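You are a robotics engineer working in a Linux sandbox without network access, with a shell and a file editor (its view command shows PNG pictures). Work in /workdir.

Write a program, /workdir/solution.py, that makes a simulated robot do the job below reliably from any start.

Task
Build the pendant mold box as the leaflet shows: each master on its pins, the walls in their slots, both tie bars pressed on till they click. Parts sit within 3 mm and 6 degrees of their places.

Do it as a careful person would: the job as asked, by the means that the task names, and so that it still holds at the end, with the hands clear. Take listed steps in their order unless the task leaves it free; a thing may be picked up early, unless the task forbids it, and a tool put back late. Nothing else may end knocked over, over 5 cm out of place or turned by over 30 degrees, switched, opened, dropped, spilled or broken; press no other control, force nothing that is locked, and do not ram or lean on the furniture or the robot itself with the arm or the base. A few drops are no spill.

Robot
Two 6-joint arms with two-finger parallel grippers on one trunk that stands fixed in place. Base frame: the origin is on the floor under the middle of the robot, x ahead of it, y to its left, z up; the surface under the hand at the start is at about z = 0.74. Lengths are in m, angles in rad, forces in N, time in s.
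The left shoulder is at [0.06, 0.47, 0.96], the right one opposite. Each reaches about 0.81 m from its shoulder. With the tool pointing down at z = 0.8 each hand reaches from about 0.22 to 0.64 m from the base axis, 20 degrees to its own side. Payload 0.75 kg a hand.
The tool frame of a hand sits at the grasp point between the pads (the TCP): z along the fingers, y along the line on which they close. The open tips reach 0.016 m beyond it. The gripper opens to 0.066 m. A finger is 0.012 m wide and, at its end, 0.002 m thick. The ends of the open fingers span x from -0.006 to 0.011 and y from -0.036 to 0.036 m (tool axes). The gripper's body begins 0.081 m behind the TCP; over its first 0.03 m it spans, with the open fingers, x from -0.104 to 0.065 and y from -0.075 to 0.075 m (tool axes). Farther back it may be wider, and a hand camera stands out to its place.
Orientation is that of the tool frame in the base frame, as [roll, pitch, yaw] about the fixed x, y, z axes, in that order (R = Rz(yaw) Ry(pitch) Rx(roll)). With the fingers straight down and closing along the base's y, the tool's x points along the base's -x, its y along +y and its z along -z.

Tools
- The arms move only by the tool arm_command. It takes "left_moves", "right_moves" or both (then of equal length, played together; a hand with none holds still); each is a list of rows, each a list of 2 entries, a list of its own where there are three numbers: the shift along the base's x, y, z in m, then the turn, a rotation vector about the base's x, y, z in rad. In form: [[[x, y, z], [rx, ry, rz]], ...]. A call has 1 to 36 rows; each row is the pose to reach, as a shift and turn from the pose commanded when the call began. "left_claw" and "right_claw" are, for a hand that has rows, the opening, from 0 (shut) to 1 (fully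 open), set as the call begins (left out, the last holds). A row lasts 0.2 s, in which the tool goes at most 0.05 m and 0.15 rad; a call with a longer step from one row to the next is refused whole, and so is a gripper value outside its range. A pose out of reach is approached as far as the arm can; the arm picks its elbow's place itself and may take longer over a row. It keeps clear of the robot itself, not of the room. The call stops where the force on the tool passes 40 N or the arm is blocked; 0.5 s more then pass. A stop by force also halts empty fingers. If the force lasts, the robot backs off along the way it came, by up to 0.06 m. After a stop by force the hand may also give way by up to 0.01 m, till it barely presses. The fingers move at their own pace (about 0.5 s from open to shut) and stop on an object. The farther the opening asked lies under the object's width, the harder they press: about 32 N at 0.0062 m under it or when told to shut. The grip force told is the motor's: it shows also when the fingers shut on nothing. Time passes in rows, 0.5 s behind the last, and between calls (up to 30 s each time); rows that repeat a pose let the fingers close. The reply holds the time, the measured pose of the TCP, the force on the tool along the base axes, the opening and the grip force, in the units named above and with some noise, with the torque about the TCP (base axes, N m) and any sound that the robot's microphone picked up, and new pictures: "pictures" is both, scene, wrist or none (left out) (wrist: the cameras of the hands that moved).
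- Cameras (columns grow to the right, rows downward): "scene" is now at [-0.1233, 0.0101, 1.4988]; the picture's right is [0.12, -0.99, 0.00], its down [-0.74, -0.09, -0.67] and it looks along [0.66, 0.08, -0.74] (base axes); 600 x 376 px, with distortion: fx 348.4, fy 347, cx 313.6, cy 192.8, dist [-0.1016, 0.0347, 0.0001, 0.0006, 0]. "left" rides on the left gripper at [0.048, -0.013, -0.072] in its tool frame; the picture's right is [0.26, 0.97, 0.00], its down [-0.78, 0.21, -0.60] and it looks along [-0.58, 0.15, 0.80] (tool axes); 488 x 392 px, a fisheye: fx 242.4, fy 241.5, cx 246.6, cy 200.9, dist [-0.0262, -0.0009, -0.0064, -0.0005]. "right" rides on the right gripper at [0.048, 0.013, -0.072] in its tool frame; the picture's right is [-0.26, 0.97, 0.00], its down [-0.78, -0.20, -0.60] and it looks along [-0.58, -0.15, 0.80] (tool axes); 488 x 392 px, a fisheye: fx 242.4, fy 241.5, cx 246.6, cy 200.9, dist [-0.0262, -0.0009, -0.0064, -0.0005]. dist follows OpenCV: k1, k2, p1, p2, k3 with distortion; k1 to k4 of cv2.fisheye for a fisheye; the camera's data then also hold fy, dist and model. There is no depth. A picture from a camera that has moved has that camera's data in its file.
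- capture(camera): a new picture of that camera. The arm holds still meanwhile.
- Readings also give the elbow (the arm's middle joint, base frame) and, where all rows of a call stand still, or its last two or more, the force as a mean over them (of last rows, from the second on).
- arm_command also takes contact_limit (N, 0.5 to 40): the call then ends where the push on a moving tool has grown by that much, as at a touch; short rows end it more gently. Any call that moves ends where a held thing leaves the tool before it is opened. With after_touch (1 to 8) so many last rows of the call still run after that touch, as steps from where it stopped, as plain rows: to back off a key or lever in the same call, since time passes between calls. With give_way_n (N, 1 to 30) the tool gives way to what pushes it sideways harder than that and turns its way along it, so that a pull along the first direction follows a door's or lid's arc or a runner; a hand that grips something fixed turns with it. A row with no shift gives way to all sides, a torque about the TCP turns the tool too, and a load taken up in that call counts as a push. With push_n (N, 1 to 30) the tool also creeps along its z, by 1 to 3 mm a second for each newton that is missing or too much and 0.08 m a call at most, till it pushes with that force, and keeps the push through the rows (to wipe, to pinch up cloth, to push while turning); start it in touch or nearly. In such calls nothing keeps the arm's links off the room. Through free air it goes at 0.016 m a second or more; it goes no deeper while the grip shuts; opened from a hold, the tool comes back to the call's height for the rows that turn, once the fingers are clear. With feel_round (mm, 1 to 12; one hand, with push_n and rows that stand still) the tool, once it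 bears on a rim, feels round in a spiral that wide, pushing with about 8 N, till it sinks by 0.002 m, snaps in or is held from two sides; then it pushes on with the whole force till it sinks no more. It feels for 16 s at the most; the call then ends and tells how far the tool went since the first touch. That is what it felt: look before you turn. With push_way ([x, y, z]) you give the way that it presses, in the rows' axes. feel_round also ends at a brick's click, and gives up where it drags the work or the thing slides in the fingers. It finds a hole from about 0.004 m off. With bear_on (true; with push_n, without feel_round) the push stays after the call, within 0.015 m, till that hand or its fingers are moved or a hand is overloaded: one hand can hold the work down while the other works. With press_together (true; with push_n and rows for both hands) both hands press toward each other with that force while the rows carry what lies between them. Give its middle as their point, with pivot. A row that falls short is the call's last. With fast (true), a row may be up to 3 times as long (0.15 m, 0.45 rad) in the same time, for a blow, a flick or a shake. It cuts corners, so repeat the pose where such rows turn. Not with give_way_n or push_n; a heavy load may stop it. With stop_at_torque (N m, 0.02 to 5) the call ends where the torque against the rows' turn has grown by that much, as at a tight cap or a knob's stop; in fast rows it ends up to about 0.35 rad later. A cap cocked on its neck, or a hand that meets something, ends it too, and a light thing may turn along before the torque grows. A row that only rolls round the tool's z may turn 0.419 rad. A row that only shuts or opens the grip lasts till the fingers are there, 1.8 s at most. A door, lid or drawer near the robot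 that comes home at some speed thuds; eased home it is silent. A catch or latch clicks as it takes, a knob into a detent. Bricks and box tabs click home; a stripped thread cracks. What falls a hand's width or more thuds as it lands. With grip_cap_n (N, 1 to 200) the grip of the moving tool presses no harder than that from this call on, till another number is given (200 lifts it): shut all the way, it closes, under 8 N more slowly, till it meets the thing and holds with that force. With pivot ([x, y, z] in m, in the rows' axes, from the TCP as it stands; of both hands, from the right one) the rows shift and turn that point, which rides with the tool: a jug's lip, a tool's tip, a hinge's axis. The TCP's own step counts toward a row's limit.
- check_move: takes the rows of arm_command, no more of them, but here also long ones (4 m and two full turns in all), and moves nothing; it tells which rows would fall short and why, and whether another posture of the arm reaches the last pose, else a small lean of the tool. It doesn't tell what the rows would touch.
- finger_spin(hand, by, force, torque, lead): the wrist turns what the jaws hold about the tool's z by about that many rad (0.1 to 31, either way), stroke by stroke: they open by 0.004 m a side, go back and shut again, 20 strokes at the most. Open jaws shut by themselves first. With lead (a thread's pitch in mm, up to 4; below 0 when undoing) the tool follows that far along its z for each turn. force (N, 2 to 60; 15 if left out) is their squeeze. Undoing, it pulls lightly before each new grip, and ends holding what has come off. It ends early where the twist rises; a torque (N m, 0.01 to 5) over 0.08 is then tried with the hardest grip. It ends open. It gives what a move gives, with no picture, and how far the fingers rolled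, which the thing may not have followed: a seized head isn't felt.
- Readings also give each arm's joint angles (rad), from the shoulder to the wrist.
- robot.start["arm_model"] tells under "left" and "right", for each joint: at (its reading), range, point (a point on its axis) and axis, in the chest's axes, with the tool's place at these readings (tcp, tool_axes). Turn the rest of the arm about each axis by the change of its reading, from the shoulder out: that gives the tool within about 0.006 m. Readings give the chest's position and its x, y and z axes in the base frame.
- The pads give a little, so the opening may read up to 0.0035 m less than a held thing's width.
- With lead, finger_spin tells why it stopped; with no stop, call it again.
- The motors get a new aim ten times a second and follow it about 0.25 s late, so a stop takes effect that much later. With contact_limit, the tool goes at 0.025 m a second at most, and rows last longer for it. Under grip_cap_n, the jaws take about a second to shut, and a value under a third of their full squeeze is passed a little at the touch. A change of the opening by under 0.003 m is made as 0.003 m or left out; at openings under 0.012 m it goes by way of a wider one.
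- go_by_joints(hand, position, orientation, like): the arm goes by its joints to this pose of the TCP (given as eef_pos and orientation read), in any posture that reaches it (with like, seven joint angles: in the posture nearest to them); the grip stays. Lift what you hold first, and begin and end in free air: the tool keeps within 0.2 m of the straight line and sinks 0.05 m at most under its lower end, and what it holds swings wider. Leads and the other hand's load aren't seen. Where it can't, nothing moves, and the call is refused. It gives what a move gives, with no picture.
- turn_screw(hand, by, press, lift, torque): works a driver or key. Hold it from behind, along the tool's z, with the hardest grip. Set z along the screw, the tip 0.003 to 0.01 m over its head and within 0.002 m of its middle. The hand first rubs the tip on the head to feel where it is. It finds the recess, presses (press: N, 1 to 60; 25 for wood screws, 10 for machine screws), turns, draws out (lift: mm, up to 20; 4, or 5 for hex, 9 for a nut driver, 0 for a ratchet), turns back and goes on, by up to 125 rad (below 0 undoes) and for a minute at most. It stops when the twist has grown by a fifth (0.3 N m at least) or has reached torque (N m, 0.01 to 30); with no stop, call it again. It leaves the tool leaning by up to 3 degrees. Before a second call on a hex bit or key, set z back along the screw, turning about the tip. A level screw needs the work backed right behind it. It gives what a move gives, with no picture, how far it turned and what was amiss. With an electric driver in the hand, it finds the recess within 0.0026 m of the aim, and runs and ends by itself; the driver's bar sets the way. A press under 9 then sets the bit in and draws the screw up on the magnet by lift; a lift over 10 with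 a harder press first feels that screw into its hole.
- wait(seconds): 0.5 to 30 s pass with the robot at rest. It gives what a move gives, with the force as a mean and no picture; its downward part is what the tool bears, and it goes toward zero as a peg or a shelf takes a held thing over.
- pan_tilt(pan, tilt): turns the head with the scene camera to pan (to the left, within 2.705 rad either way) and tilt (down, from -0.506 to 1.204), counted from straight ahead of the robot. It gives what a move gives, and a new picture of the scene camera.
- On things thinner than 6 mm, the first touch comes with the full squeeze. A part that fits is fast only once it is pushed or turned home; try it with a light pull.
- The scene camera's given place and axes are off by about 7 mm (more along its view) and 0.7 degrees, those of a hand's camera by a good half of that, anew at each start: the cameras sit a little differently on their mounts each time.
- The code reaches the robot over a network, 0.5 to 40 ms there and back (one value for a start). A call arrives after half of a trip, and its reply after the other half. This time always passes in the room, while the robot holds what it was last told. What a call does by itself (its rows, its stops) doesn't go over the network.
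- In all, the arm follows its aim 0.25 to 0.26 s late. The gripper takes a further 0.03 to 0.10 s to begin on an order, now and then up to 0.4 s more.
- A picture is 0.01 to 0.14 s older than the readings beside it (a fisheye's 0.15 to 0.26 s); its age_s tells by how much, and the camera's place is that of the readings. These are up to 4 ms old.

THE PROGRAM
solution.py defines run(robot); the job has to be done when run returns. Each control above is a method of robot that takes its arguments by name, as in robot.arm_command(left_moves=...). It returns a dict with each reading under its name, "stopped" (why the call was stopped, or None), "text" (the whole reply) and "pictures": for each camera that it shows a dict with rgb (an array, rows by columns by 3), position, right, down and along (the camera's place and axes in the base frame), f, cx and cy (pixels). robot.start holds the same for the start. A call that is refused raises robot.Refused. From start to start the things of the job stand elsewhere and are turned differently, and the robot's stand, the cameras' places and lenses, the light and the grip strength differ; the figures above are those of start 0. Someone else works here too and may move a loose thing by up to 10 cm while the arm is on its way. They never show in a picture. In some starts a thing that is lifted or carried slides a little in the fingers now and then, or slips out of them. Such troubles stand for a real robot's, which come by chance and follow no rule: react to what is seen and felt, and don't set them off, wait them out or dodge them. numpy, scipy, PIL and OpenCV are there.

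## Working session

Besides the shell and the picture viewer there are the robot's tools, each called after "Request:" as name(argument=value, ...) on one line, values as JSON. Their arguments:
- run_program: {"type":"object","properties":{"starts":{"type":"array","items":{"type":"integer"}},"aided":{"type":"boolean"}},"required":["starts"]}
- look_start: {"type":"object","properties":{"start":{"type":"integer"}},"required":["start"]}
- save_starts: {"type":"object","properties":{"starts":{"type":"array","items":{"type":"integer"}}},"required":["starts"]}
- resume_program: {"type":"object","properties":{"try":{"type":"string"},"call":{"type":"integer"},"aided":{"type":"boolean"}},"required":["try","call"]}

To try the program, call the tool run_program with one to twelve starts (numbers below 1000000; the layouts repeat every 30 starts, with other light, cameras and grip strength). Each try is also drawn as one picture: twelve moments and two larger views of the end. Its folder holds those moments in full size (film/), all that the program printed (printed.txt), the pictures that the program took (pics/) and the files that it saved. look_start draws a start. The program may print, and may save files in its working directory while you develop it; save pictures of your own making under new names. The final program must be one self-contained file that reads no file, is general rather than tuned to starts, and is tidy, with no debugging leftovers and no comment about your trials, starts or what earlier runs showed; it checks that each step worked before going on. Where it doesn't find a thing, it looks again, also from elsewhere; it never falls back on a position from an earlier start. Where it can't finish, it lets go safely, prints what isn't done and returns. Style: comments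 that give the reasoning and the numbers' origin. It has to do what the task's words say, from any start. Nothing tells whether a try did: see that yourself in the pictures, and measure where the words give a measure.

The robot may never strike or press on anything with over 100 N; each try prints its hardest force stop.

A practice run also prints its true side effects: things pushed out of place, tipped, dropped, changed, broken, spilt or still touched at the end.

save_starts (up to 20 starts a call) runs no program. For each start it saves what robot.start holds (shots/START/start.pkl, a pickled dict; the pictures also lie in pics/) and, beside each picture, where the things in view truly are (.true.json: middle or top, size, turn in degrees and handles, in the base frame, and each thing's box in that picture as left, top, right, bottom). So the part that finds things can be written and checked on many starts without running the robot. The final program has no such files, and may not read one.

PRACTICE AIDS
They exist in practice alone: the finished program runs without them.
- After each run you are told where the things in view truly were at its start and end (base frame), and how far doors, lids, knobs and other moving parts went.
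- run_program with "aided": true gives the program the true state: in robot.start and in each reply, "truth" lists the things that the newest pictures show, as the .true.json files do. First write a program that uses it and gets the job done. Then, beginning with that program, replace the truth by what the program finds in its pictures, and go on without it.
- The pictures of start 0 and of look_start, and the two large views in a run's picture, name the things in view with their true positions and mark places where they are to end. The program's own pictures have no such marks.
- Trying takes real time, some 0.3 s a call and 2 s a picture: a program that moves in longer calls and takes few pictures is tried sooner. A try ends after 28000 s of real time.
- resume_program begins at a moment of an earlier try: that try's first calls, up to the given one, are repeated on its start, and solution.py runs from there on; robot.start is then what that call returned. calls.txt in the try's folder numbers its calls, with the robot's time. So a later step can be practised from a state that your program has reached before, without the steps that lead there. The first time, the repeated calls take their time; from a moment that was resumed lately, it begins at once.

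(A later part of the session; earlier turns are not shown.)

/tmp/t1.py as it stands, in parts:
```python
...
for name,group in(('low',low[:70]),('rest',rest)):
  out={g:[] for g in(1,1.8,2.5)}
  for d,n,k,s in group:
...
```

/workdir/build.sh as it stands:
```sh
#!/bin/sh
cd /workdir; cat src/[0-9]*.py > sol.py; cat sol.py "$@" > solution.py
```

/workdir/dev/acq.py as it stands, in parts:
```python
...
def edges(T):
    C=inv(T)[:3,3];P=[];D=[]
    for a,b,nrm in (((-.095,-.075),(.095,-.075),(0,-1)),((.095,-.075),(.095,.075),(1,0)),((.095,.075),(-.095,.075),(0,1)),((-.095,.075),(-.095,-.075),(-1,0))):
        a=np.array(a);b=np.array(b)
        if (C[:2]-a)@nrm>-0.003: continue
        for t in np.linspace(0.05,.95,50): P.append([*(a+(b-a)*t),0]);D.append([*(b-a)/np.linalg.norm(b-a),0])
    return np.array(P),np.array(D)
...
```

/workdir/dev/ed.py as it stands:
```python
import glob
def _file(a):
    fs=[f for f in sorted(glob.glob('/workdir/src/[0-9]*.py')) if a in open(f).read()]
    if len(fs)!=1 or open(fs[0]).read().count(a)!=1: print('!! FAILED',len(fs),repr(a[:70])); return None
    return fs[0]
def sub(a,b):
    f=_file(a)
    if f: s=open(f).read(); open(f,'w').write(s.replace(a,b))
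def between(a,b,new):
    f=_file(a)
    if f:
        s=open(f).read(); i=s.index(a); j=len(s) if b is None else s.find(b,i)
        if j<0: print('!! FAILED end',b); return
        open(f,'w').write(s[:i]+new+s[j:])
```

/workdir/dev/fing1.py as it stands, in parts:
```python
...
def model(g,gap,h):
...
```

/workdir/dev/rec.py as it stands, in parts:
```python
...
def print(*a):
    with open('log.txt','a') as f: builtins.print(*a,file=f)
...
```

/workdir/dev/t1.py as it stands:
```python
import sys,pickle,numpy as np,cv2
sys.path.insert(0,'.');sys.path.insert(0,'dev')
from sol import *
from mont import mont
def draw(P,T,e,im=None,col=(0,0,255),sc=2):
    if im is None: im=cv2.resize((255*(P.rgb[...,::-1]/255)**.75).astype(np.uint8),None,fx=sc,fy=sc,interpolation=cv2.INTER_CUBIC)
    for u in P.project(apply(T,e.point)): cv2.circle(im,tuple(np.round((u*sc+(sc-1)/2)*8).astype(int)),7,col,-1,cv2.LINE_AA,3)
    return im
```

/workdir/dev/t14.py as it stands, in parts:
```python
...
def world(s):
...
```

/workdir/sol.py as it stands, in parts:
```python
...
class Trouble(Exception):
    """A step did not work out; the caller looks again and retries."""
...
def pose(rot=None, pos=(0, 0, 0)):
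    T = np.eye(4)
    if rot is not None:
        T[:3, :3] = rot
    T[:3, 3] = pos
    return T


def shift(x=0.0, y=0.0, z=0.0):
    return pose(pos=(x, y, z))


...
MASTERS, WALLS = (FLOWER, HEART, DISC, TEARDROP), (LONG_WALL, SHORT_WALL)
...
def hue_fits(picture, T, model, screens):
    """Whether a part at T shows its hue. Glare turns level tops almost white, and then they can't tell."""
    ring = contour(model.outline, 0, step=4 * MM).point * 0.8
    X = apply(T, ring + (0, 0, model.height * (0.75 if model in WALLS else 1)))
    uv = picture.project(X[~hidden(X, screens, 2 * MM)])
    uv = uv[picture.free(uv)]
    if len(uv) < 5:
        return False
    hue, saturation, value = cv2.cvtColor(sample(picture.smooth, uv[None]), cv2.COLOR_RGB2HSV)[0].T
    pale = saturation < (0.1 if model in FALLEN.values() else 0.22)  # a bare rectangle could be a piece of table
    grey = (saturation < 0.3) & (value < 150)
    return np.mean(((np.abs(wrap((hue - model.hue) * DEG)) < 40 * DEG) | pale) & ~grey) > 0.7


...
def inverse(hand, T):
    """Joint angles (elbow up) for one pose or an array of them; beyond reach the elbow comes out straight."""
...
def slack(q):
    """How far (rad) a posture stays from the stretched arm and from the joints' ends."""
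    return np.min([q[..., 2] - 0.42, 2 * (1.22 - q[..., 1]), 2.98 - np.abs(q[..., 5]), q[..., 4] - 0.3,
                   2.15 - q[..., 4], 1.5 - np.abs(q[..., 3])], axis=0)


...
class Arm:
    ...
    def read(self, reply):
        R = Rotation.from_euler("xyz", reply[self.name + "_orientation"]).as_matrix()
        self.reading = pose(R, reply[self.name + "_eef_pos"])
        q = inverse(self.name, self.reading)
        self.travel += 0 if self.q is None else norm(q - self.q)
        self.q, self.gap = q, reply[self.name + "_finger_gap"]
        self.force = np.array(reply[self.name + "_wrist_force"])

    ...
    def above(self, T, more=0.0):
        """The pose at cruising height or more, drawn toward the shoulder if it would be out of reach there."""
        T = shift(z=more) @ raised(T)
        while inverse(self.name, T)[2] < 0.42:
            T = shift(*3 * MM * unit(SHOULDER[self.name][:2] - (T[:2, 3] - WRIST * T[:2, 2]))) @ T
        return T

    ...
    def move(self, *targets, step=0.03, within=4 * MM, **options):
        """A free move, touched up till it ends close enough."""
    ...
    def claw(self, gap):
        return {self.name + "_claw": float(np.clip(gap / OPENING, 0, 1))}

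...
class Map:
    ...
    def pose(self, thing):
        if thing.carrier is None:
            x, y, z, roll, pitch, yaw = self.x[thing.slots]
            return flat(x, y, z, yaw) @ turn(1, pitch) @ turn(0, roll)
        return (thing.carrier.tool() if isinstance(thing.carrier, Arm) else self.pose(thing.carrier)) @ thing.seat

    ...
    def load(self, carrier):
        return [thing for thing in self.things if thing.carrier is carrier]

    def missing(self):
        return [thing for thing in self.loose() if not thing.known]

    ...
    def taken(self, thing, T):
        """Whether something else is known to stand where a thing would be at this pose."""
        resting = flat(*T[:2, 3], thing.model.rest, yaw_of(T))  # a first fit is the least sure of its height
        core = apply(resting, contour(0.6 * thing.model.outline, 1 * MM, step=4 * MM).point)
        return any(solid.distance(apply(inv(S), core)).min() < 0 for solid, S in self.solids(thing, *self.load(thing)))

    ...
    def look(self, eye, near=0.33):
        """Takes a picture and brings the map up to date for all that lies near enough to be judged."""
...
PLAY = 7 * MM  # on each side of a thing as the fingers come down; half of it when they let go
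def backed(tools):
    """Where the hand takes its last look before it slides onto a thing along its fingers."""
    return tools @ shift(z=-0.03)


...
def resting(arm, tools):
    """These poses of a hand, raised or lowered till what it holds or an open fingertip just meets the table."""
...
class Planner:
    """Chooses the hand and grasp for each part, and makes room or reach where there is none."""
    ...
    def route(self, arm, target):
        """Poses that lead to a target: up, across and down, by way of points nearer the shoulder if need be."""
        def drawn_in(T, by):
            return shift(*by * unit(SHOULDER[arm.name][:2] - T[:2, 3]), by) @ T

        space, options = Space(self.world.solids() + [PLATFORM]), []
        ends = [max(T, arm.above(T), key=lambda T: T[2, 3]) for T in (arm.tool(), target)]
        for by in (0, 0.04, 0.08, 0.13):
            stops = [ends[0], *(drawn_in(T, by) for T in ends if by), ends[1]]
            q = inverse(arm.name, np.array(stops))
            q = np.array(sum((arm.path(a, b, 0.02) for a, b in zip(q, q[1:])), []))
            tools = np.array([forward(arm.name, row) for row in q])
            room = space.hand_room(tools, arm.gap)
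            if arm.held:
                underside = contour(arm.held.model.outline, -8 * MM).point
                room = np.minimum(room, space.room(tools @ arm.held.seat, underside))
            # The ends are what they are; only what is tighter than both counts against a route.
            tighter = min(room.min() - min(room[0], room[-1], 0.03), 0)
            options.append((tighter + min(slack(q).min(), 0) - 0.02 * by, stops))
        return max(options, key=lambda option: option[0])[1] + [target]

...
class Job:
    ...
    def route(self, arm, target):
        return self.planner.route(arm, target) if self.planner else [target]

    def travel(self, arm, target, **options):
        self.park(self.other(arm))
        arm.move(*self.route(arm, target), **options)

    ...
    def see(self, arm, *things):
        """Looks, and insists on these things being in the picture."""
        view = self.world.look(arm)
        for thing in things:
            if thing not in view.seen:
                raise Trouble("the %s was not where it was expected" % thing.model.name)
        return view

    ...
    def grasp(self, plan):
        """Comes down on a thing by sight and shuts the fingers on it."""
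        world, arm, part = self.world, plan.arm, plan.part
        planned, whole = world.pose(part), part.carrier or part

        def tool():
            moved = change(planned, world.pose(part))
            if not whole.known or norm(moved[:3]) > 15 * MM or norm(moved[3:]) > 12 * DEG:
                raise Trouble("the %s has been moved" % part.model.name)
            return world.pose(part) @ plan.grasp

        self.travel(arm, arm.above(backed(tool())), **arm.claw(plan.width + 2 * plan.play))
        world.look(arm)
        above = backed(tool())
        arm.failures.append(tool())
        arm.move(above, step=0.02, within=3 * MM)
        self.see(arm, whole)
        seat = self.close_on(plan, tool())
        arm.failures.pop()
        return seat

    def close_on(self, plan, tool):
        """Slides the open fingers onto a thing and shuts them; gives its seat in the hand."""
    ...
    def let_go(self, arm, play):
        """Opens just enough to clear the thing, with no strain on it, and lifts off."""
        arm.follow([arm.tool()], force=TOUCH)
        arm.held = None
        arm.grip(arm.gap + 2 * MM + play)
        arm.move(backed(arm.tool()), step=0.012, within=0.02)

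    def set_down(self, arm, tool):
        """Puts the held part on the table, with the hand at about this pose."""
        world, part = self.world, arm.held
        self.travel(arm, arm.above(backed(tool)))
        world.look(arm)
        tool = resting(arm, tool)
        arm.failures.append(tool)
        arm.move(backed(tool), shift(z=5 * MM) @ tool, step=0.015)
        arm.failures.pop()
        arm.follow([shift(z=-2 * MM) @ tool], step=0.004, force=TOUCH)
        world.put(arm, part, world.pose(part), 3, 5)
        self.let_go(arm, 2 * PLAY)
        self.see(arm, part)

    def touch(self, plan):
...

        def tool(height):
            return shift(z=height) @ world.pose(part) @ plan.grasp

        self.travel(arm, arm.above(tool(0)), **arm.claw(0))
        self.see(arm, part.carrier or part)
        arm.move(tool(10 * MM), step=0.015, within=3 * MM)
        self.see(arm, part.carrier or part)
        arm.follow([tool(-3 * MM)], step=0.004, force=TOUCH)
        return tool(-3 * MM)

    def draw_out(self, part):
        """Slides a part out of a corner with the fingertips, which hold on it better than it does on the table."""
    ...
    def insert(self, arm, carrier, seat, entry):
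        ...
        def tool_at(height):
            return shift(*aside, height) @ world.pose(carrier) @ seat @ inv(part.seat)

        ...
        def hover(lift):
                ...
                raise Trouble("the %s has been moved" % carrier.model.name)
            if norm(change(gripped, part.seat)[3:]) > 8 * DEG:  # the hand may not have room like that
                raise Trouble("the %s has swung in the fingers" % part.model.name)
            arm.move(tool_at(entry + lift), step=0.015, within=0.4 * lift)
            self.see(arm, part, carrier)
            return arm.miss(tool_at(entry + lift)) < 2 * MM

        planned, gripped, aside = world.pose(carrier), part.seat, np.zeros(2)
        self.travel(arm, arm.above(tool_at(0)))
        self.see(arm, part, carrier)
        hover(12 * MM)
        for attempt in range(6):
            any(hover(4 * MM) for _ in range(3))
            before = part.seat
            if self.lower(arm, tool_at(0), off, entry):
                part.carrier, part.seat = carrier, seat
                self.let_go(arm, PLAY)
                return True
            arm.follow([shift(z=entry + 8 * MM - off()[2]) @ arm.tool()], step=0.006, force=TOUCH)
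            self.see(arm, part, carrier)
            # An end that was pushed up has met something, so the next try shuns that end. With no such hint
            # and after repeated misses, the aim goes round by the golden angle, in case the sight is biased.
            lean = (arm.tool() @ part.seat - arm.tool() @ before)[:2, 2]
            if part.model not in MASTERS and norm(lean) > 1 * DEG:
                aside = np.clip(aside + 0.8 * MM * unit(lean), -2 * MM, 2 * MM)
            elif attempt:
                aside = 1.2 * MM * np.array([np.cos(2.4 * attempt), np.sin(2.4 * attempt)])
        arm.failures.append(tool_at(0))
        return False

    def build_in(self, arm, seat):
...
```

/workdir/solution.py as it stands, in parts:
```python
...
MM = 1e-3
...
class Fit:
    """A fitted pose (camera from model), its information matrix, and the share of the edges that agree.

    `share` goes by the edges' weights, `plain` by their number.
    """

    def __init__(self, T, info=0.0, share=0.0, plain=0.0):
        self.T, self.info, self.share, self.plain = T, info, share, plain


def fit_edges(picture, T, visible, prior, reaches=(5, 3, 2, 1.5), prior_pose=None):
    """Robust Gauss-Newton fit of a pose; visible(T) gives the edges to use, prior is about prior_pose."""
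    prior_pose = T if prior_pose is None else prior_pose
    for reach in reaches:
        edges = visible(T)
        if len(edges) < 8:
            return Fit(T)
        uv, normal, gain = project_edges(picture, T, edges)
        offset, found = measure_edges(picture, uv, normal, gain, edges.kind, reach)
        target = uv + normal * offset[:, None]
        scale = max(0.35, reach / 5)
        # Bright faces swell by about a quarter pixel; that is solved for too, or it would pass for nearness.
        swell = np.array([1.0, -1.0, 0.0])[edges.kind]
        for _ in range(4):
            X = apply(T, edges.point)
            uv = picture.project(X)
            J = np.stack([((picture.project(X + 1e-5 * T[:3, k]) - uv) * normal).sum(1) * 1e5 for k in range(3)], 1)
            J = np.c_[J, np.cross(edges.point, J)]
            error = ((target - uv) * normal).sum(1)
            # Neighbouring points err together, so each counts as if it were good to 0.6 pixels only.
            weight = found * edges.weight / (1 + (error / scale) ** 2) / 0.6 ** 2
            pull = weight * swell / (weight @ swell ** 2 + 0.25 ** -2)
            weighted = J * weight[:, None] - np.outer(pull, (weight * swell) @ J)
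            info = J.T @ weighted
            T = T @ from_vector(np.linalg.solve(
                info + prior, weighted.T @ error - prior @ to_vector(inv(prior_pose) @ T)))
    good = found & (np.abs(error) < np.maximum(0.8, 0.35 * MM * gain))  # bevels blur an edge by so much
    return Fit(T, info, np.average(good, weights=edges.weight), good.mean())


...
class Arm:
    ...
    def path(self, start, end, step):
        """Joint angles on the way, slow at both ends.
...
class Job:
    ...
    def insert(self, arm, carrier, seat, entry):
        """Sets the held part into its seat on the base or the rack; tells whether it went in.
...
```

View /workdir/v/m1.png

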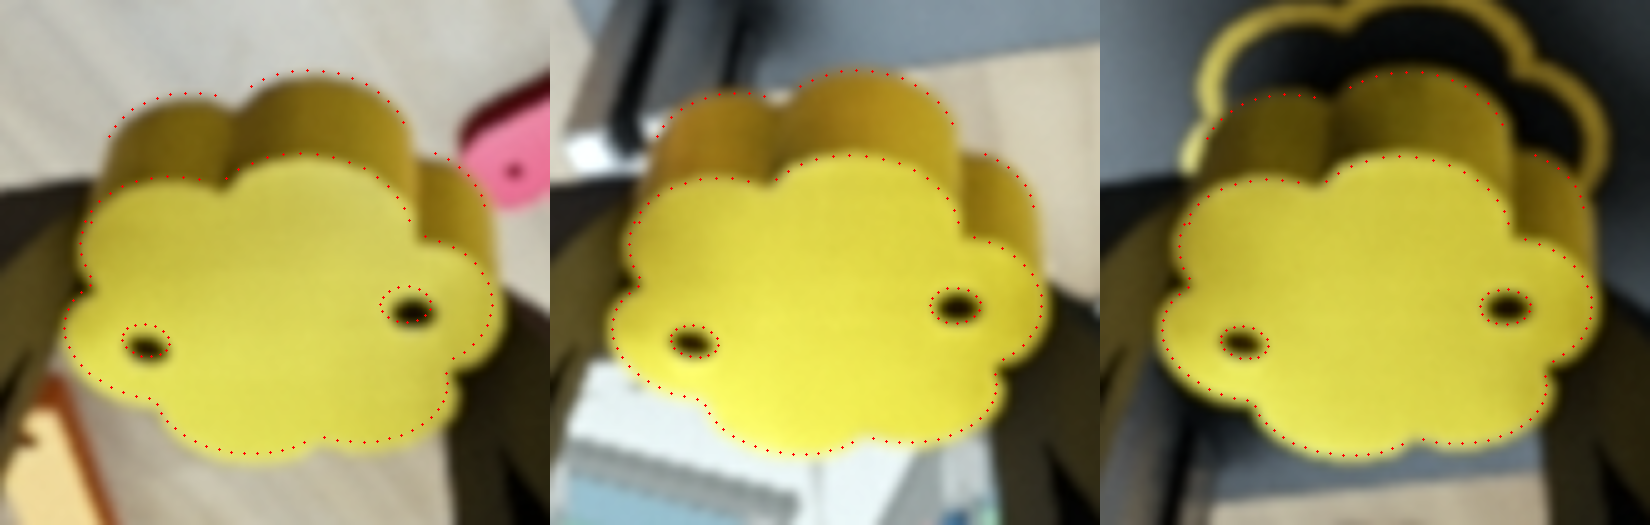

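```bash
cd /workdir && python3 - <<'E'
import sys;sys.path.insert(0,'dev')
from ed import *
sub('''    good = found & (np.abs(error) < np.maximum(0.8, 0.35 * MM * gain))  # bevels blur an edge by so much
    return Fit(T, info, np.average(good, weights=edges.weight), good.mean())
''','''    tolerance = np.maximum(0.8, 0.35 * MM * gain)  # bevels blur an edge by so much
    good = found & (np.abs(error) < tolerance)
    swollen = found & (np.abs(error - np.clip(pull @ error, 0, 1.5) * swell) < tolerance)
    return Fit(T, info, np.average(good, weights=edges.weight), np.mean(good | swollen))
''')
sub('''    `share` goes by the edges' weights, `plain` by their number.
''','''    `share` goes by the edges' weights. `plain` goes by their number, and allows for the swelling
    of a part that is too near to be in focus.
''')
E
./build.sh; cp final_033.py solution.py; sed -i 's/for g in(1,1.8,2.5)/for g in(1,)/' /tmp/t1.py; sed -i 's/^for name,group in.*/walls=[]\nfor f in sorted(glob.glob("runs\/03[46]*\/log.txt")):\n  for l in open(f):\n    m=re.search(r"L(\\d+)\\[.*held (long |short) sh([\\d.]+)",l)\n    if m: walls.append((f.split("\/")[1],int(m[1]),m[2],float(m[3])))\nwl=[w for w in walls if w[3]<0.6];wr=random.sample([w for w in walls if w[3]>0.7],30);print(np.percentile([w[3] for w in wl],[0,10,50,90]),np.percentile([w[3] for w in wr],[0,10,50,90]))\nfor name,group in(("low",low[:70]),("rest",rest),("wall-wrong",wl),("wall-right",wr)):/' /tmp/t1.py; python3 /tmp/t1.py | tail -5
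```

```text
[0.14 0.22 0.49 0.58] [0.71  0.799 0.895 0.941]
low 1 right [0.54 0.58 0.65 0.72] wrong [0.31 0.43 0.63]
rest 1 right [0.7  0.79 0.9  0.95] wrong [0.52 0.77 0.82]
wall-wrong 1 right [0.13 0.2  0.47 0.58] wrong [0.39 0.59 0.61]
wall-right 1 right [0.58 0.75 0.88 0.94] wrong [0.7  0.9  0.99]
```

```bash
cd /workdir && python3 - <<'E'
import sys;sys.path.insert(0,'dev')
from ed import *
sub('''        ends = [max(T, arm.above(T), key=lambda T: T[2, 3]) for T in (arm.tool(), target)]
        for by in (0, 0.04, 0.08, 0.13):
''','''        # Should a wall swing in the fingers, its end hangs some 5 cm lower; it goes that much higher if the arm can.
        heights = (0, 0.05) if arm.held and arm.held.model in WALLS else (0,)
        for more, by in itertools.product(heights, (0, 0.04, 0.08, 0.13)):
            ends = [max(T, arm.above(T, more), key=lambda T: T[2, 3]) for T in (arm.tool(), target)]
''')
sub('''min(slack(q).min(), 0) - 0.02 * by, stops))''','''min(slack(q).min(), 0) - 0.02 * by + 0.5 * more, stops))''')
sub('''        world, part = self.world, arm.held
        self.travel(arm, arm.above(backed(tool)))
        world.look(arm)
        tool = resting(arm, tool)
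        arm.failures.append(tool)
''','''        world, part, missing = self.world, arm.held, set(self.world.missing())
        self.travel(arm, arm.above(backed(tool)))
        world.look(arm)
        tool = resting(arm, tool)
        if set(world.missing()) - missing or world.taken(part, tool @ part.seat):
            raise Trouble("things have moved near the spot for the %s" % part.kind.name)
        arm.failures.append(tool)
''')
sub('''        def tool(height):
            return shift(z=height) @ world.pose(part) @ plan.grasp

        self.travel(arm, arm.above(tool(0)), **arm.claw(0))
        self.see(arm, part.carrier or part)
        arm.move(tool(10 * MM), step=0.015, within=3 * MM)
        self.see(arm, part.carrier or part)
''','''        def tool(height):
            if not whole.known:
                raise Trouble("the %s has been moved" % whole.model.name)
            return shift(z=height) @ world.pose(part) @ plan.grasp

        whole = part.carrier or part
        self.travel(arm, arm.above(tool(0)), **arm.claw(0))
        self.see(arm, whole)
        arm.move(tool(10 * MM), step=0.015, within=3 * MM)
        world.look(arm)  # the shut fingers may hide it by now
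''')
sub('''        self.travel(arm, arm.above(tool_at(0)))
        self.see(arm, part, carrier)
        hover(12 * MM)
''','''        arm.failures.append(tool_at(0))  # till it has worked: a way that keeps failing gives place to a new grip
        self.travel(arm, arm.above(tool_at(0)))
        self.see(arm, part, carrier)
        hover(12 * MM)
''')
sub('''                part.carrier, part.seat = carrier, seat
                self.let_go(arm, PLAY)
''','''                arm.failures.pop()
                part.carrier, part.seat = carrier, seat
                self.let_go(arm, PLAY)
''')
sub('''        arm.failures.append(tool_at(0))
        return False
''','''        return False
''')
E
./build.sh; cp final_033.py solution.py; awk 'length>120' sol.py; cat > /tmp/t3.py <<'E'
import sys,glob,re
sys.path.insert(0,'dev');sys.path.insert(0,'.')
from ld import *
# how the wall routes come out on recorded states
for f in sorted(glob.glob('runs/036*/log.txt')):
    L=open(f).read().split('\n');out=[]
    for j,l in enumerate(L):
        if re.match(r'INSERT.*wall',l):
            a=re.search(r'L(\d+)',L[j-1]);b=re.search(r'L(\d+)',L[j+1])
            if not(a and b): continue
            d=f.split('/')[1];m,v=load(d,int(a[1]));m2,v2=load(d,int(b[1]))
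            p=Planner.__new__(Planner);p.world=m
            st=p.route(v.eye,v2.eye.tool());q=inverse(v.eye.name,np.array(st))
            out.append('%d:%+.0f/%.2f'%(len(st),1e3*(st[0][2,3]-v.eye.tool()[2,3]),slack(q).min()))
    print(f[5:17],*out)
E
python3 /tmp/t3.py
```

```text
036_start418 3:+49/0.04 3:+47/0.71 3:+48/0.15 3:+50/0.55
036_start419 3:+49/0.06 3:+49/0.63 3:+50/0.31 3:+47/0.74
036_start420 3:+50/0.21 3:+49/0.67 3:+52/0.21 3:+50/0.73
036_start421 3:+51/0.31 3:+50/0.54 3:+51/0.19 3:+51/0.35
036_start422 3:+49/0.67 3:+50/0.64 3:+52/0.73 3:+53/0.35
036_start423 3:+51/0.35 3:+52/0.75 3:+49/0.26 3:+53/0.43
036_start424 3:+48/0.30 3:+49/0.72 3:+50/0.43 3:+50/0.51
036_start425 3:+49/0.44 3:+50/0.76
036_start426 3:+48/0.17 3:+49/0.82 3:+50/0.33 3:+48/0.42
036_start427 3:+48/0.20 3:+49/0.44 3:+48/0.35 3:+49/0.76
036_start428
036_start429 3:+50/0.51 3:+49/0.72 3:+50/0.64 3:+50/0.43
```

```bash
cd /workdir; ls; ls runs | tail -20; cat build.sh; wc -l src/*.py
```

```text
__pycache__
build.sh
dev
final_033.py
lay.py
pics
runs
shots
sol.py
solution.py
src
src_021
src_026
src_030
start0
v
034_start403
034_start409
035_start412
035_start413
035_start414
035_start415
035_start416
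035_start417
036_start418
036_start419
036_start420
036_start421
036_start422
036_start423
036_start424
036_start425
036_start426
036_start427
036_start428
036_start429
#!/bin/sh
cd /workdir; cat src/[0-9]*.py > sol.py; cat sol.py "$@" > solution.py
   120 src/0_head.py
   124 src/1_models.py
   178 src/1b_parts.py
   285 src/2_vision.py
   220 src/3_arm.py
   319 src/4_map.py
   462 src/5_plan.py
   488 src/6_job.py
  2196 total
```

```bash
cd /workdir; cat src/0_head.py src/1_models.py src/1b_parts.py
```

```text
"""Builds the pendant mold box: four masters, two long walls, two short walls, two tie bars.

The arms' readings are off by millimetres and degrees while the fits leave half a
millimetre, so every part is set by sight: a hand camera sees the held part and the
base in one picture, edge models give both poses, and the arm closes the difference.
Lengths are in metres, angles in radians; a pose is a 4 x 4 matrix.
"""
import copy
import itertools
import re

import cv2
import numpy as np
from scipy import fft
from scipy.ndimage import gaussian_filter1d
from scipy.spatial import ConvexHull
from scipy.spatial.transform import Rotation

MM = 1e-3
DEG = np.pi / 180
TABLE = 0.74
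HANDS = ("left", "right")


class Trouble(Exception):
    """A step did not work out; the caller looks again and retries."""


# ---------------------------------------------------------------- poses

def pose(rot=None, pos=(0, 0, 0)):
    T = np.eye(4)
    if rot is not None:
        T[:3, :3] = rot
    T[:3, 3] = pos
    return T


def shift(x=0.0, y=0.0, z=0.0):
    return pose(pos=(x, y, z))


def turn(axis, angle):
    """Rotation about the x, y or z axis (0, 1, 2)."""
    T = np.eye(4)
    i, j = (axis + 1) % 3, (axis + 2) % 3
    T[i, i] = T[j, j] = np.cos(angle)
    T[j, i] = np.sin(angle)
    T[i, j] = -T[j, i]
    return T


def flat(x, y, z, yaw):
    return shift(x, y, z) @ turn(2, yaw)


def inv(T):
    return pose(T[:3, :3].T, -T[:3, :3].T @ T[:3, 3])


def apply(T, points):
    return np.asarray(points) @ T[:3, :3].T + T[:3, 3]


def from_vector(v):
    return pose(Rotation.from_rotvec(v[3:]).as_matrix(), v[:3])


def to_vector(T):
    return np.r_[T[:3, 3], Rotation.from_matrix(T[:3, :3]).as_rotvec()]


def change(A, B):
    """Shift and turn from pose A to pose B, along the outer frame's axes."""
    return np.r_[B[:3, 3] - A[:3, 3], to_vector(B @ inv(A))[3:]]


def nudged(T, v):
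    return pose(from_vector(v)[:3, :3] @ T[:3, :3], T[:3, 3] + v[:3])


def yaw_of(T):
    return np.arctan2(T[1, 0], T[0, 0])


def wrap(angle):
    return (angle + np.pi) % (2 * np.pi) - np.pi


def norm(v):
    return np.linalg.norm(v, axis=-1)


def unit(v):
    return v / (norm(v)[..., None] + 1e-12)


def spread(mm, deg):
    """Information matrix of a pose known to so many mm and degrees along each axis."""
    sigma = np.r_[np.broadcast_to(mm, 3) * MM, np.broadcast_to(deg, 3) * DEG]
    return np.diag(sigma ** -2.0)


def grid(*axes):
    return np.stack(np.meshgrid(*axes, indexing="ij"), -1).reshape(-1, len(axes))


def span(half, step):
    n = int(round(half / step))
    return np.arange(-n, n + 1) * step


DOWN = turn(1, np.pi)  # fingers straight down, closing along y


def hand_pose(x, y, z, heading, pitch=0.0, roll=0.0):
    """Fingers down; the hand camera looks toward the heading, and a negative pitch swings the fingers that way."""
    return flat(x, y, z, heading) @ DOWN @ turn(1, pitch) @ turn(0, roll)


# ---------------------------------------------------------------- shapes

UP = np.array([0.0, 0.0, 1.0])
ANY, DARK, LINE = range(3)  # kinds of edge: any change of colour, darker inside, a drawn line


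class Edges:
    """Points on a model's edges, each with its direction, outward direction, kind and weight.

    A point shows only from the side that its face looks to.
    """

    def __init__(self, point, along, out, face=UP, kind=ANY, weight=1.0):
        self.point = np.asarray(point, float)
        self.along, self.out, self.face = (np.broadcast_to(v, self.point.shape) for v in (along, out, face))
        self.kind, self.weight = (np.broadcast_to(v, len(self.point)) for v in (kind, weight))

    def fields(self):
        return self.point, self.along, self.out, self.face, self.kind, self.weight

    def __len__(self):
        return len(self.point)

    def __getitem__(self, which):
        return Edges(*(v[which] for v in self.fields()))

    def moved(self, T):
        turned = (v @ T[:3, :3].T for v in (self.along, self.out, self.face))
        return Edges(apply(T, self.point), *turned, self.kind, self.weight)


def join(edges):
    return Edges(*(np.concatenate(v) for v in zip(*(e.fields() for e in edges))))


def segment(a, b, out, face=UP, kind=ANY, weight=1.0, step=1.5 * MM, skip=1.0 * MM):
    """A straight edge, without its very ends."""
    a, b = np.asarray(a, float), np.asarray(b, float)
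    length = norm(b - a)
    t = np.linspace(skip, length - skip, max(2, int(length / step)))
    return Edges(a + t[:, None] * unit(b - a), unit(b - a), out, face, kind, weight)


def contour(outline, z, kind=ANY, weight=1.0, step=1.2 * MM, foot=False):
    """A closed level curve (counter-clockwise), without its corners; a foot shows only from outside."""
    ring = np.vstack([outline, outline[:1]])
    arc = np.r_[0, np.cumsum(norm(np.diff(ring, axis=0)))]
    t = np.linspace(0, arc[-1], max(12, int(arc[-1] / step)), endpoint=False)

    def at(s):
        return np.stack([np.interp(s % arc[-1], arc, ring[:, k]) for k in (0, 1)] + [np.full(len(s), z)], 1)

    ahead, behind = unit(at(t + 0.7 * MM) - at(t)), unit(at(t) - at(t - 0.7 * MM))
    along = unit(ahead + behind)
    out = np.cross(along, UP)
    return Edges(at(t), along, out, out if foot else UP, kind, weight)[(ahead * behind).sum(1) > 0.85]


def circle(x, y, radius, n=48):
    t = np.linspace(0, 2 * np.pi, n, endpoint=False)
    return np.c_[x + radius * np.cos(t), y + radius * np.sin(t)]


def rectangle(half_x, half_y):
    return np.array([[-1, -1], [1, -1], [1, 1], [-1, 1]]) * [half_x, half_y]


def grown(outline, by, pixel=0.05 * MM):
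    """The outline moved outward by so much."""
    half = int((np.abs(outline).max() + 3 * MM) / pixel)
    image = np.ones((2 * half, 2 * half), np.uint8)
    cv2.fillPoly(image, [np.round((outline / pixel + half) * 16).astype(np.int32)], 0, shift=4)
    near = cv2.distanceTransform(image, cv2.DIST_L2, cv2.DIST_MASK_PRECISE) <= by / pixel
    ring = cv2.findContours(near.astype(np.uint8), cv2.RETR_EXTERNAL, cv2.CHAIN_APPROX_NONE)[0][0][::-1, 0]
    return (gaussian_filter1d(ring.astype(float), 4, axis=0, mode="wrap")[::4] - half) * pixel


class Solid:
    """The convex hull of some points."""

    def __init__(self, points):
        self.points = np.asarray(points, float)
        self.planes = np.unique(ConvexHull(self.points).equations.round(6), axis=0)

    def distance(self, X):
        """Signed distance of points from the surface (too small off the corners)."""
        return (X @ self.planes[:, :3].T + self.planes[:, 3]).max(-1)

    def hides(self, eye, X, margin):
        """Which of the points lie behind the solid, grown by margin."""
        outside = self.planes[:, :3] @ eye + self.planes[:, 3] - margin
        closing = (eye - X) @ self.planes[:, :3].T
        t = outside / np.where(np.abs(closing) < 1e-9, 1e-9, closing)
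        enter, leave = np.where(closing >= 0, t, 0).max(1), np.where(closing < 0, t, 1).min(1)
        return enter < np.minimum(leave, 1)


def prism(outline, bottom, top):
    outline = cv2.approxPolyDP(cv2.convexHull(np.float32(outline)), 0.3 * MM, True)[:, 0]
    return Solid(np.vstack([np.c_[outline, np.full(len(outline), z)] for z in (bottom, top)]))


def heart_outline():
    """The usual heart curve, 38 mm wide, tip toward -y."""
    t = np.linspace(2 * np.pi, 0, 120, endpoint=False)
    y = 13 * np.cos(t) - 5 * np.cos(2 * t) - 2 * np.cos(3 * t) - np.cos(4 * t)
    return np.c_[16 * np.sin(t) ** 3, y - (y.max() + y.min()) / 2] * 38 / 32 * MM


def flower_outline(hub=10.0, petal=7.9):
    """Six round petals, two of them on the x axis."""
    t = np.linspace(0, 2 * np.pi, 120, endpoint=False)
    a = (t + np.pi / 6) % (np.pi / 3) - np.pi / 6
    r = hub * np.cos(a) + np.sqrt(petal ** 2 - (hub * np.sin(a)) ** 2)
    return np.c_[r * np.cos(t), r * np.sin(t)] * MM


def teardrop_outline(radius=14.5, length=40.0):
    """A circle and its tangents to the tip, which points toward +y."""
    a = np.arccos(radius / (length - radius))
    t = np.linspace(np.pi / 2 + a, 2.5 * np.pi - a, 60)
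    return np.vstack([np.c_[radius * np.cos(t), radius * np.sin(t) + radius - length / 2], [0, length / 2]]) * MM


# ---------------------------------------------------------------- the things of the job
# Outer sizes are the parts' own; the finer measures come from close pictures. Each model has its
# origin under its middle; the base has it on top of its plate.

PLATE = 16 * MM
POST_TOP, PEG_TOP, PIN_TOP = 44.3 * MM, 56 * MM, 7 * MM
CORNERS = ((1, 1), (-1, 1), (-1, -1), (1, -1))


class Model:
    """What a kind of thing looks like: edges to fit, convex solids, hue (degrees) and like-looking turns.

    Its origin rests at the height `rest`; the finder goes by its edges that lie `level` above that.
    """

    def __init__(self, name, outline, height, edges, hue=None, turns=1, rest=TABLE, level=None, solids=None):
        self.name, self.outline, self.height, self.edges, self.hue = name, outline, height, edges, hue
        self.turns = np.arange(turns) * 2 * np.pi / turns
        self.rest, self.level = rest, height if level is None else level
        self.solids = solids or [prism(outline, 0, height)]
        self.radius = norm(outline).max()

    def yaws(self, step, ways=1):
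        """Turns to try in a search, so far apart at the rim; the outline may look the same in several ways."""
        sector = 2 * np.pi / len(self.turns) / ways
        return np.linspace(0, sector, int(sector * self.radius / step) + 1, endpoint=False)


def pierced(name, outline, height, holes, bore, hue, turns):
    """A flat part with two holes, which are its clearest marks."""
    edges = [contour(outline, height), contour(outline, 0, weight=0.3, foot=True)]
    edges += [contour(circle(x * MM, y * MM, bore / 2), height, DARK, 1.5, 0.8 * MM) for x, y in holes]
    model = Model(name, outline, height, join(edges), hue, turns)
    model.holes = np.array(holes) * MM
    return model


def uprights(half_x, half_y, bottom, top, weight):
    """The four upright edges of a box; each shows if one of its faces does."""
    return join([segment((sx * half_x, sy * half_y, bottom), (sx * half_x, sy * half_y, top), unit(np.array(
        [sx, sy, 0.0])), face, weight=weight, step=3 * MM) for sx, sy in CORNERS for face in ((sx, 0, 0), (0, sy, 0))])


def wall(name, length):
    """Its short ends have more points for their length: they alone tell where it is lengthwise."""
    x, y, height = length / 2, 2.5 * MM, 45 * MM
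    edges = [uprights(x, y, 0, height, 1.0)]
    for s in (1, -1):
        edges += [segment((-x, s * y, height), (x, s * y, height), (0, s, 0), step=3 * MM),
                  segment((-x, s * y, 0), (x, s * y, 0), (0, s, 0), (0, s, 0), weight=0.5, step=4 * MM),
                  segment((s * x, -y, height), (s * x, y, height), (s, 0, 0), weight=1.5, step=0.6 * MM),
                  segment((s * x, -y, 0), (s * x, y, 0), -UP, (s, 0, 0), weight=1.5, step=0.6 * MM)]
    return Model(name, rectangle(x, y), height, join(edges), 203, 2)


def fallen(model):
    """A wall or bar that lies on its side; `upright` holds the two ways to see it as standing."""
    half_x, half_y = model.outline.max(0)
    outline, height = rectangle(half_x, model.height / 2), 2 * half_y
    edges = join([contour(outline, height), contour(outline, 0, weight=0.3, foot=True)])
    other = Model("fallen " + model.name, outline, height, edges, model.hue, 2)
    other.upright = np.array([shift(z=half_y) @ turn(0, s * np.pi / 2) @ shift(z=-model.height / 2) for s in (1, -1)])
    return other


def top_edges(model, edges):
    """The edges that the finder goes by: all at one height, and to be seen from above."""
    return edges[(np.abs(edges.point[:, 2] - model.level) < 0.1 * MM) & (edges.face[:, 2] > 0.1) & (edges.kind != LINE)]


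def close_up(model):
    """The edges to go by in the hand. So near, long edges' bevels pass for distance: ends and holes count most."""
    point, along, out, face, kind, weight = model.edges.fields()
    if model in MASTERS:
        return model.edges
    telling = (np.abs(along[:, 1]) > 0.9) | (kind == DARK)
    return Edges(point, along, out, face, kind, weight * np.where(telling, 1, 0.2))


def leaflet_model(half=0.21, back=0.145, height=0.265, depth=0.193):
    """A board that leans back on a prop; its origin is the middle of its foot."""
    corners = np.array([(-half, 0, 0), (half, 0, 0), (half, back, height), (-half, back, height)])
    face = unit(np.array([0, -height, back]))
    edges = [segment(a, b, np.cross(unit(b - a), face), face, step=8 * MM)
             for a, b in zip(corners, np.roll(corners, -1, 0))]
    wedge = Solid(np.vstack([corners, corners[:2] + (0, depth, 0)]))
    return Model("leaflet", rectangle(half, depth / 2) + (0, depth / 2), height, join(edges), level=0, solids=[wedge])


HEART = pierced("heart master", heart_outline(), 11 * MM, [(-8, 7.1), (8, 7.1)], 4 * MM, 350, 1)
FLOWER = pierced("flower master", flower_outline(), 11 * MM, [(-11, 0), (11, 0)], 4 * MM, 50, 2)
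TEARDROP = pierced("teardrop master", teardrop_outline(), 11 * MM, [(0, 8.1), (0, -11)], 4 * MM, 278, 1)
DISC = pierced("disc master", circle(0, 0, 17 * MM), 11 * MM, [(0, -7), (0, 7)], 4 * MM, 143, 2)
BAR = pierced("tie bar", rectangle(68 * MM, 11 * MM), 14 * MM, [(-58, 0), (58, 0)], 8 * MM, 30, 2)
LONG_WALL, SHORT_WALL = wall("long wall", 142 * MM), wall("short wall", 102 * MM)
MASTERS, WALLS = (FLOWER, HEART, DISC, TEARDROP), (LONG_WALL, SHORT_WALL)
FALLEN = {model: fallen(model) for model in (*WALLS, BAR)}
LEAFLET = leaflet_model()
RACK_SEATS = [(model, shift(0, y * MM, 8 * MM)) for model, y in zip(WALLS * 2, (-75, -25, 25, 75))]
RAILS = [contour(rectangle(40 * MM, 3.9 * MM) + (0, seat[1, 3] + s * 7.25 * MM), 19 * MM, weight=0.6, step=3 * MM)
         for _, seat in RACK_SEATS for s in (1, -1)]
RACK = Model("rack", rectangle(40 * MM, 95 * MM), 19 * MM, join(RAILS), level=53 * MM)
# The robot's own platform overhangs the table's near edge.
PLATFORM_EDGE, PLATFORM_UNDERSIDE, PLATFORM_TOP = 0.175, 0.773, 0.833
PLATFORM = (prism(rectangle(0.3, 0.6), TABLE, PLATFORM_TOP), shift(x=PLATFORM_EDGE - 0.3))

# The places on the base, in the leaflet's order.
PLACES = [(model, flat(x * MM, y * MM, z * MM, yaw * DEG)) for model, x, y, z, yaw in (
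    (FLOWER, 33, 24, 0, 0), (HEART, -33, 23, 0, 0), (DISC, 33, -24, 0, 0), (TEARDROP, -33, -23, 0, 0),
    (LONG_WALL, 0, 55, 0, 0), (LONG_WALL, 0, -55, 0, 0), (SHORT_WALL, 75, 0, 0, 90), (SHORT_WALL, -75, 0, 0, 90),
    (BAR, 78, 0, 45, 90), (BAR, -78, 0, 45, 90))]
PINS = [(prism(circle(*hole, 2 * MM, 8), 0, PIN_TOP), place) for model, place in PLACES[:4] for hole in model.holes]
POSTS = [shift(sx * 75 * MM, sy * 55 * MM) for sx, sy in CORNERS]


def base_model():
    """A dark plate with the masters' outlines drawn on it, and four slotted posts with a peg each."""
    edges = [contour(grown(model.outline, 1.3 * MM), 0, LINE).moved(place) for model, place in PLACES[:4]]
    edges.append(contour(rectangle(94.3 * MM, 74.3 * MM), 0, step=2.5 * MM))
    a, b = 9.45 * MM, 3.2 * MM  # a post's top and its slots, as the bevels make them look
    top = np.array([(a, a), (-a, a), (-a, b), (-b, b), (-b, -b), (-a, -b), (-a, -a), (-b, -a), (-b, -b), (b, -b),
                    (b, -a), (a, -a)])
    solids = [prism(rectangle(95 * MM, 75 * MM), -PLATE, 0)]
    for post, (sx, sy) in zip(POSTS, CORNERS):
        edges.append(contour((top * (sx, sy))[::sx * sy], POST_TOP, weight=0.5).moved(post))
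        edges.append(uprights(10 * MM, 10 * MM, 3 * MM, POST_TOP, 0.25).moved(post))
        solids.append(prism(rectangle(10 * MM, 10 * MM) + post[:2, 3], 0, POST_TOP))
        solids.append(prism(circle(sx * 78 * MM, sy * 58 * MM, 4 * MM, 8), POST_TOP, PEG_TOP))
    return Model("base", rectangle(95 * MM, 75 * MM), PEG_TOP, join(edges), rest=TABLE + PLATE, level=0,
                 solids=solids)


BASE = base_model()


# ---------------------------------------------------------------- the hand

TIP = 16 * MM  # the fingertips lie so far beyond the TCP
PAD_X = 2 * MM  # the middle of the tips along the tool's x


def nominal_mount(hand):
    """The hand camera in the tool frame, as the data sheet has it."""
    s = 1 if hand == "left" else -1
    along, right = unit(np.array([-0.5763, s * 0.153, 0.8028])), np.array([s * 0.2568, 0.9664, 0])
    down = unit(np.cross(along, right))
    return pose(np.c_[np.cross(down, along), down, along], [0.048, -s * 0.013, -0.0723])


def finger_edges(gap):
    """Outline edges of the open fingers (mm, y outward from the tip), measured by stereo over their travel."""
    t = np.linspace(50, -50, 14) * DEG
    arc = np.c_[15.7 + 10.1 * np.cos(t), np.full(14, 26.5), -49.5 + 10.1 * np.sin(t)] * MM
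    one = join([Edges(arc, np.c_[-np.sin(t), 0 * t, np.cos(t)], (0, 1, 0), kind=DARK)] + [
        segment(np.array(a) * MM, np.array(b) * MM, out, kind=DARK, step=2 * MM, skip=2 * MM) for a, b, out in (
            ((7, 0, 16.1), (-2.8, 0, 16.1), (0, -1, 0)), ((-4.5, 0.45, 11.3), (-24.7, 6.05, -44.6), (0, -1, 0)),
            ((7.5, 3.3, 13.5), (15.7, 20.8, -27.2), (1, 0, 0)))]).moved(shift(y=gap / 2))
    return join([one, one.moved(MIRROR)])


def finger_solids():
    """Convex pieces of the finger on the +y side, when shut: blade, bump and carrier."""
    blade = [(7, 0, 16), (-3, 0, 16), (7, 2.3, 16), (-3, 2.3, 16), (18, 5, -38), (18, 25.4, -38),
             (-29, 7, -57), (-20, 26.5, -57), (18, 7, -57), (18, 26.5, -57)]
    bump = [(x, y, z) for x, z in circle(15.7, -49.5, 10.1, 12) for y in (5.5, 26.5)]
    carrier = [(x, y, z) for x in (-34, 18) for y in (6, 30) for z in (-57, -72)]
    return [Solid(np.array(points) * MM) for points in (blade, bump, carrier)]


FINGER = finger_solids()
MIRROR = np.diag([1.0, -1, 1, 1])


def fingers(T, gap):
    """Both fingers of a tool at T, as (solid, pose) pairs."""
    return [(solid, T @ side @ shift(y=gap / 2)) for side in (np.eye(4), MIRROR) for solid in FINGER]
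```

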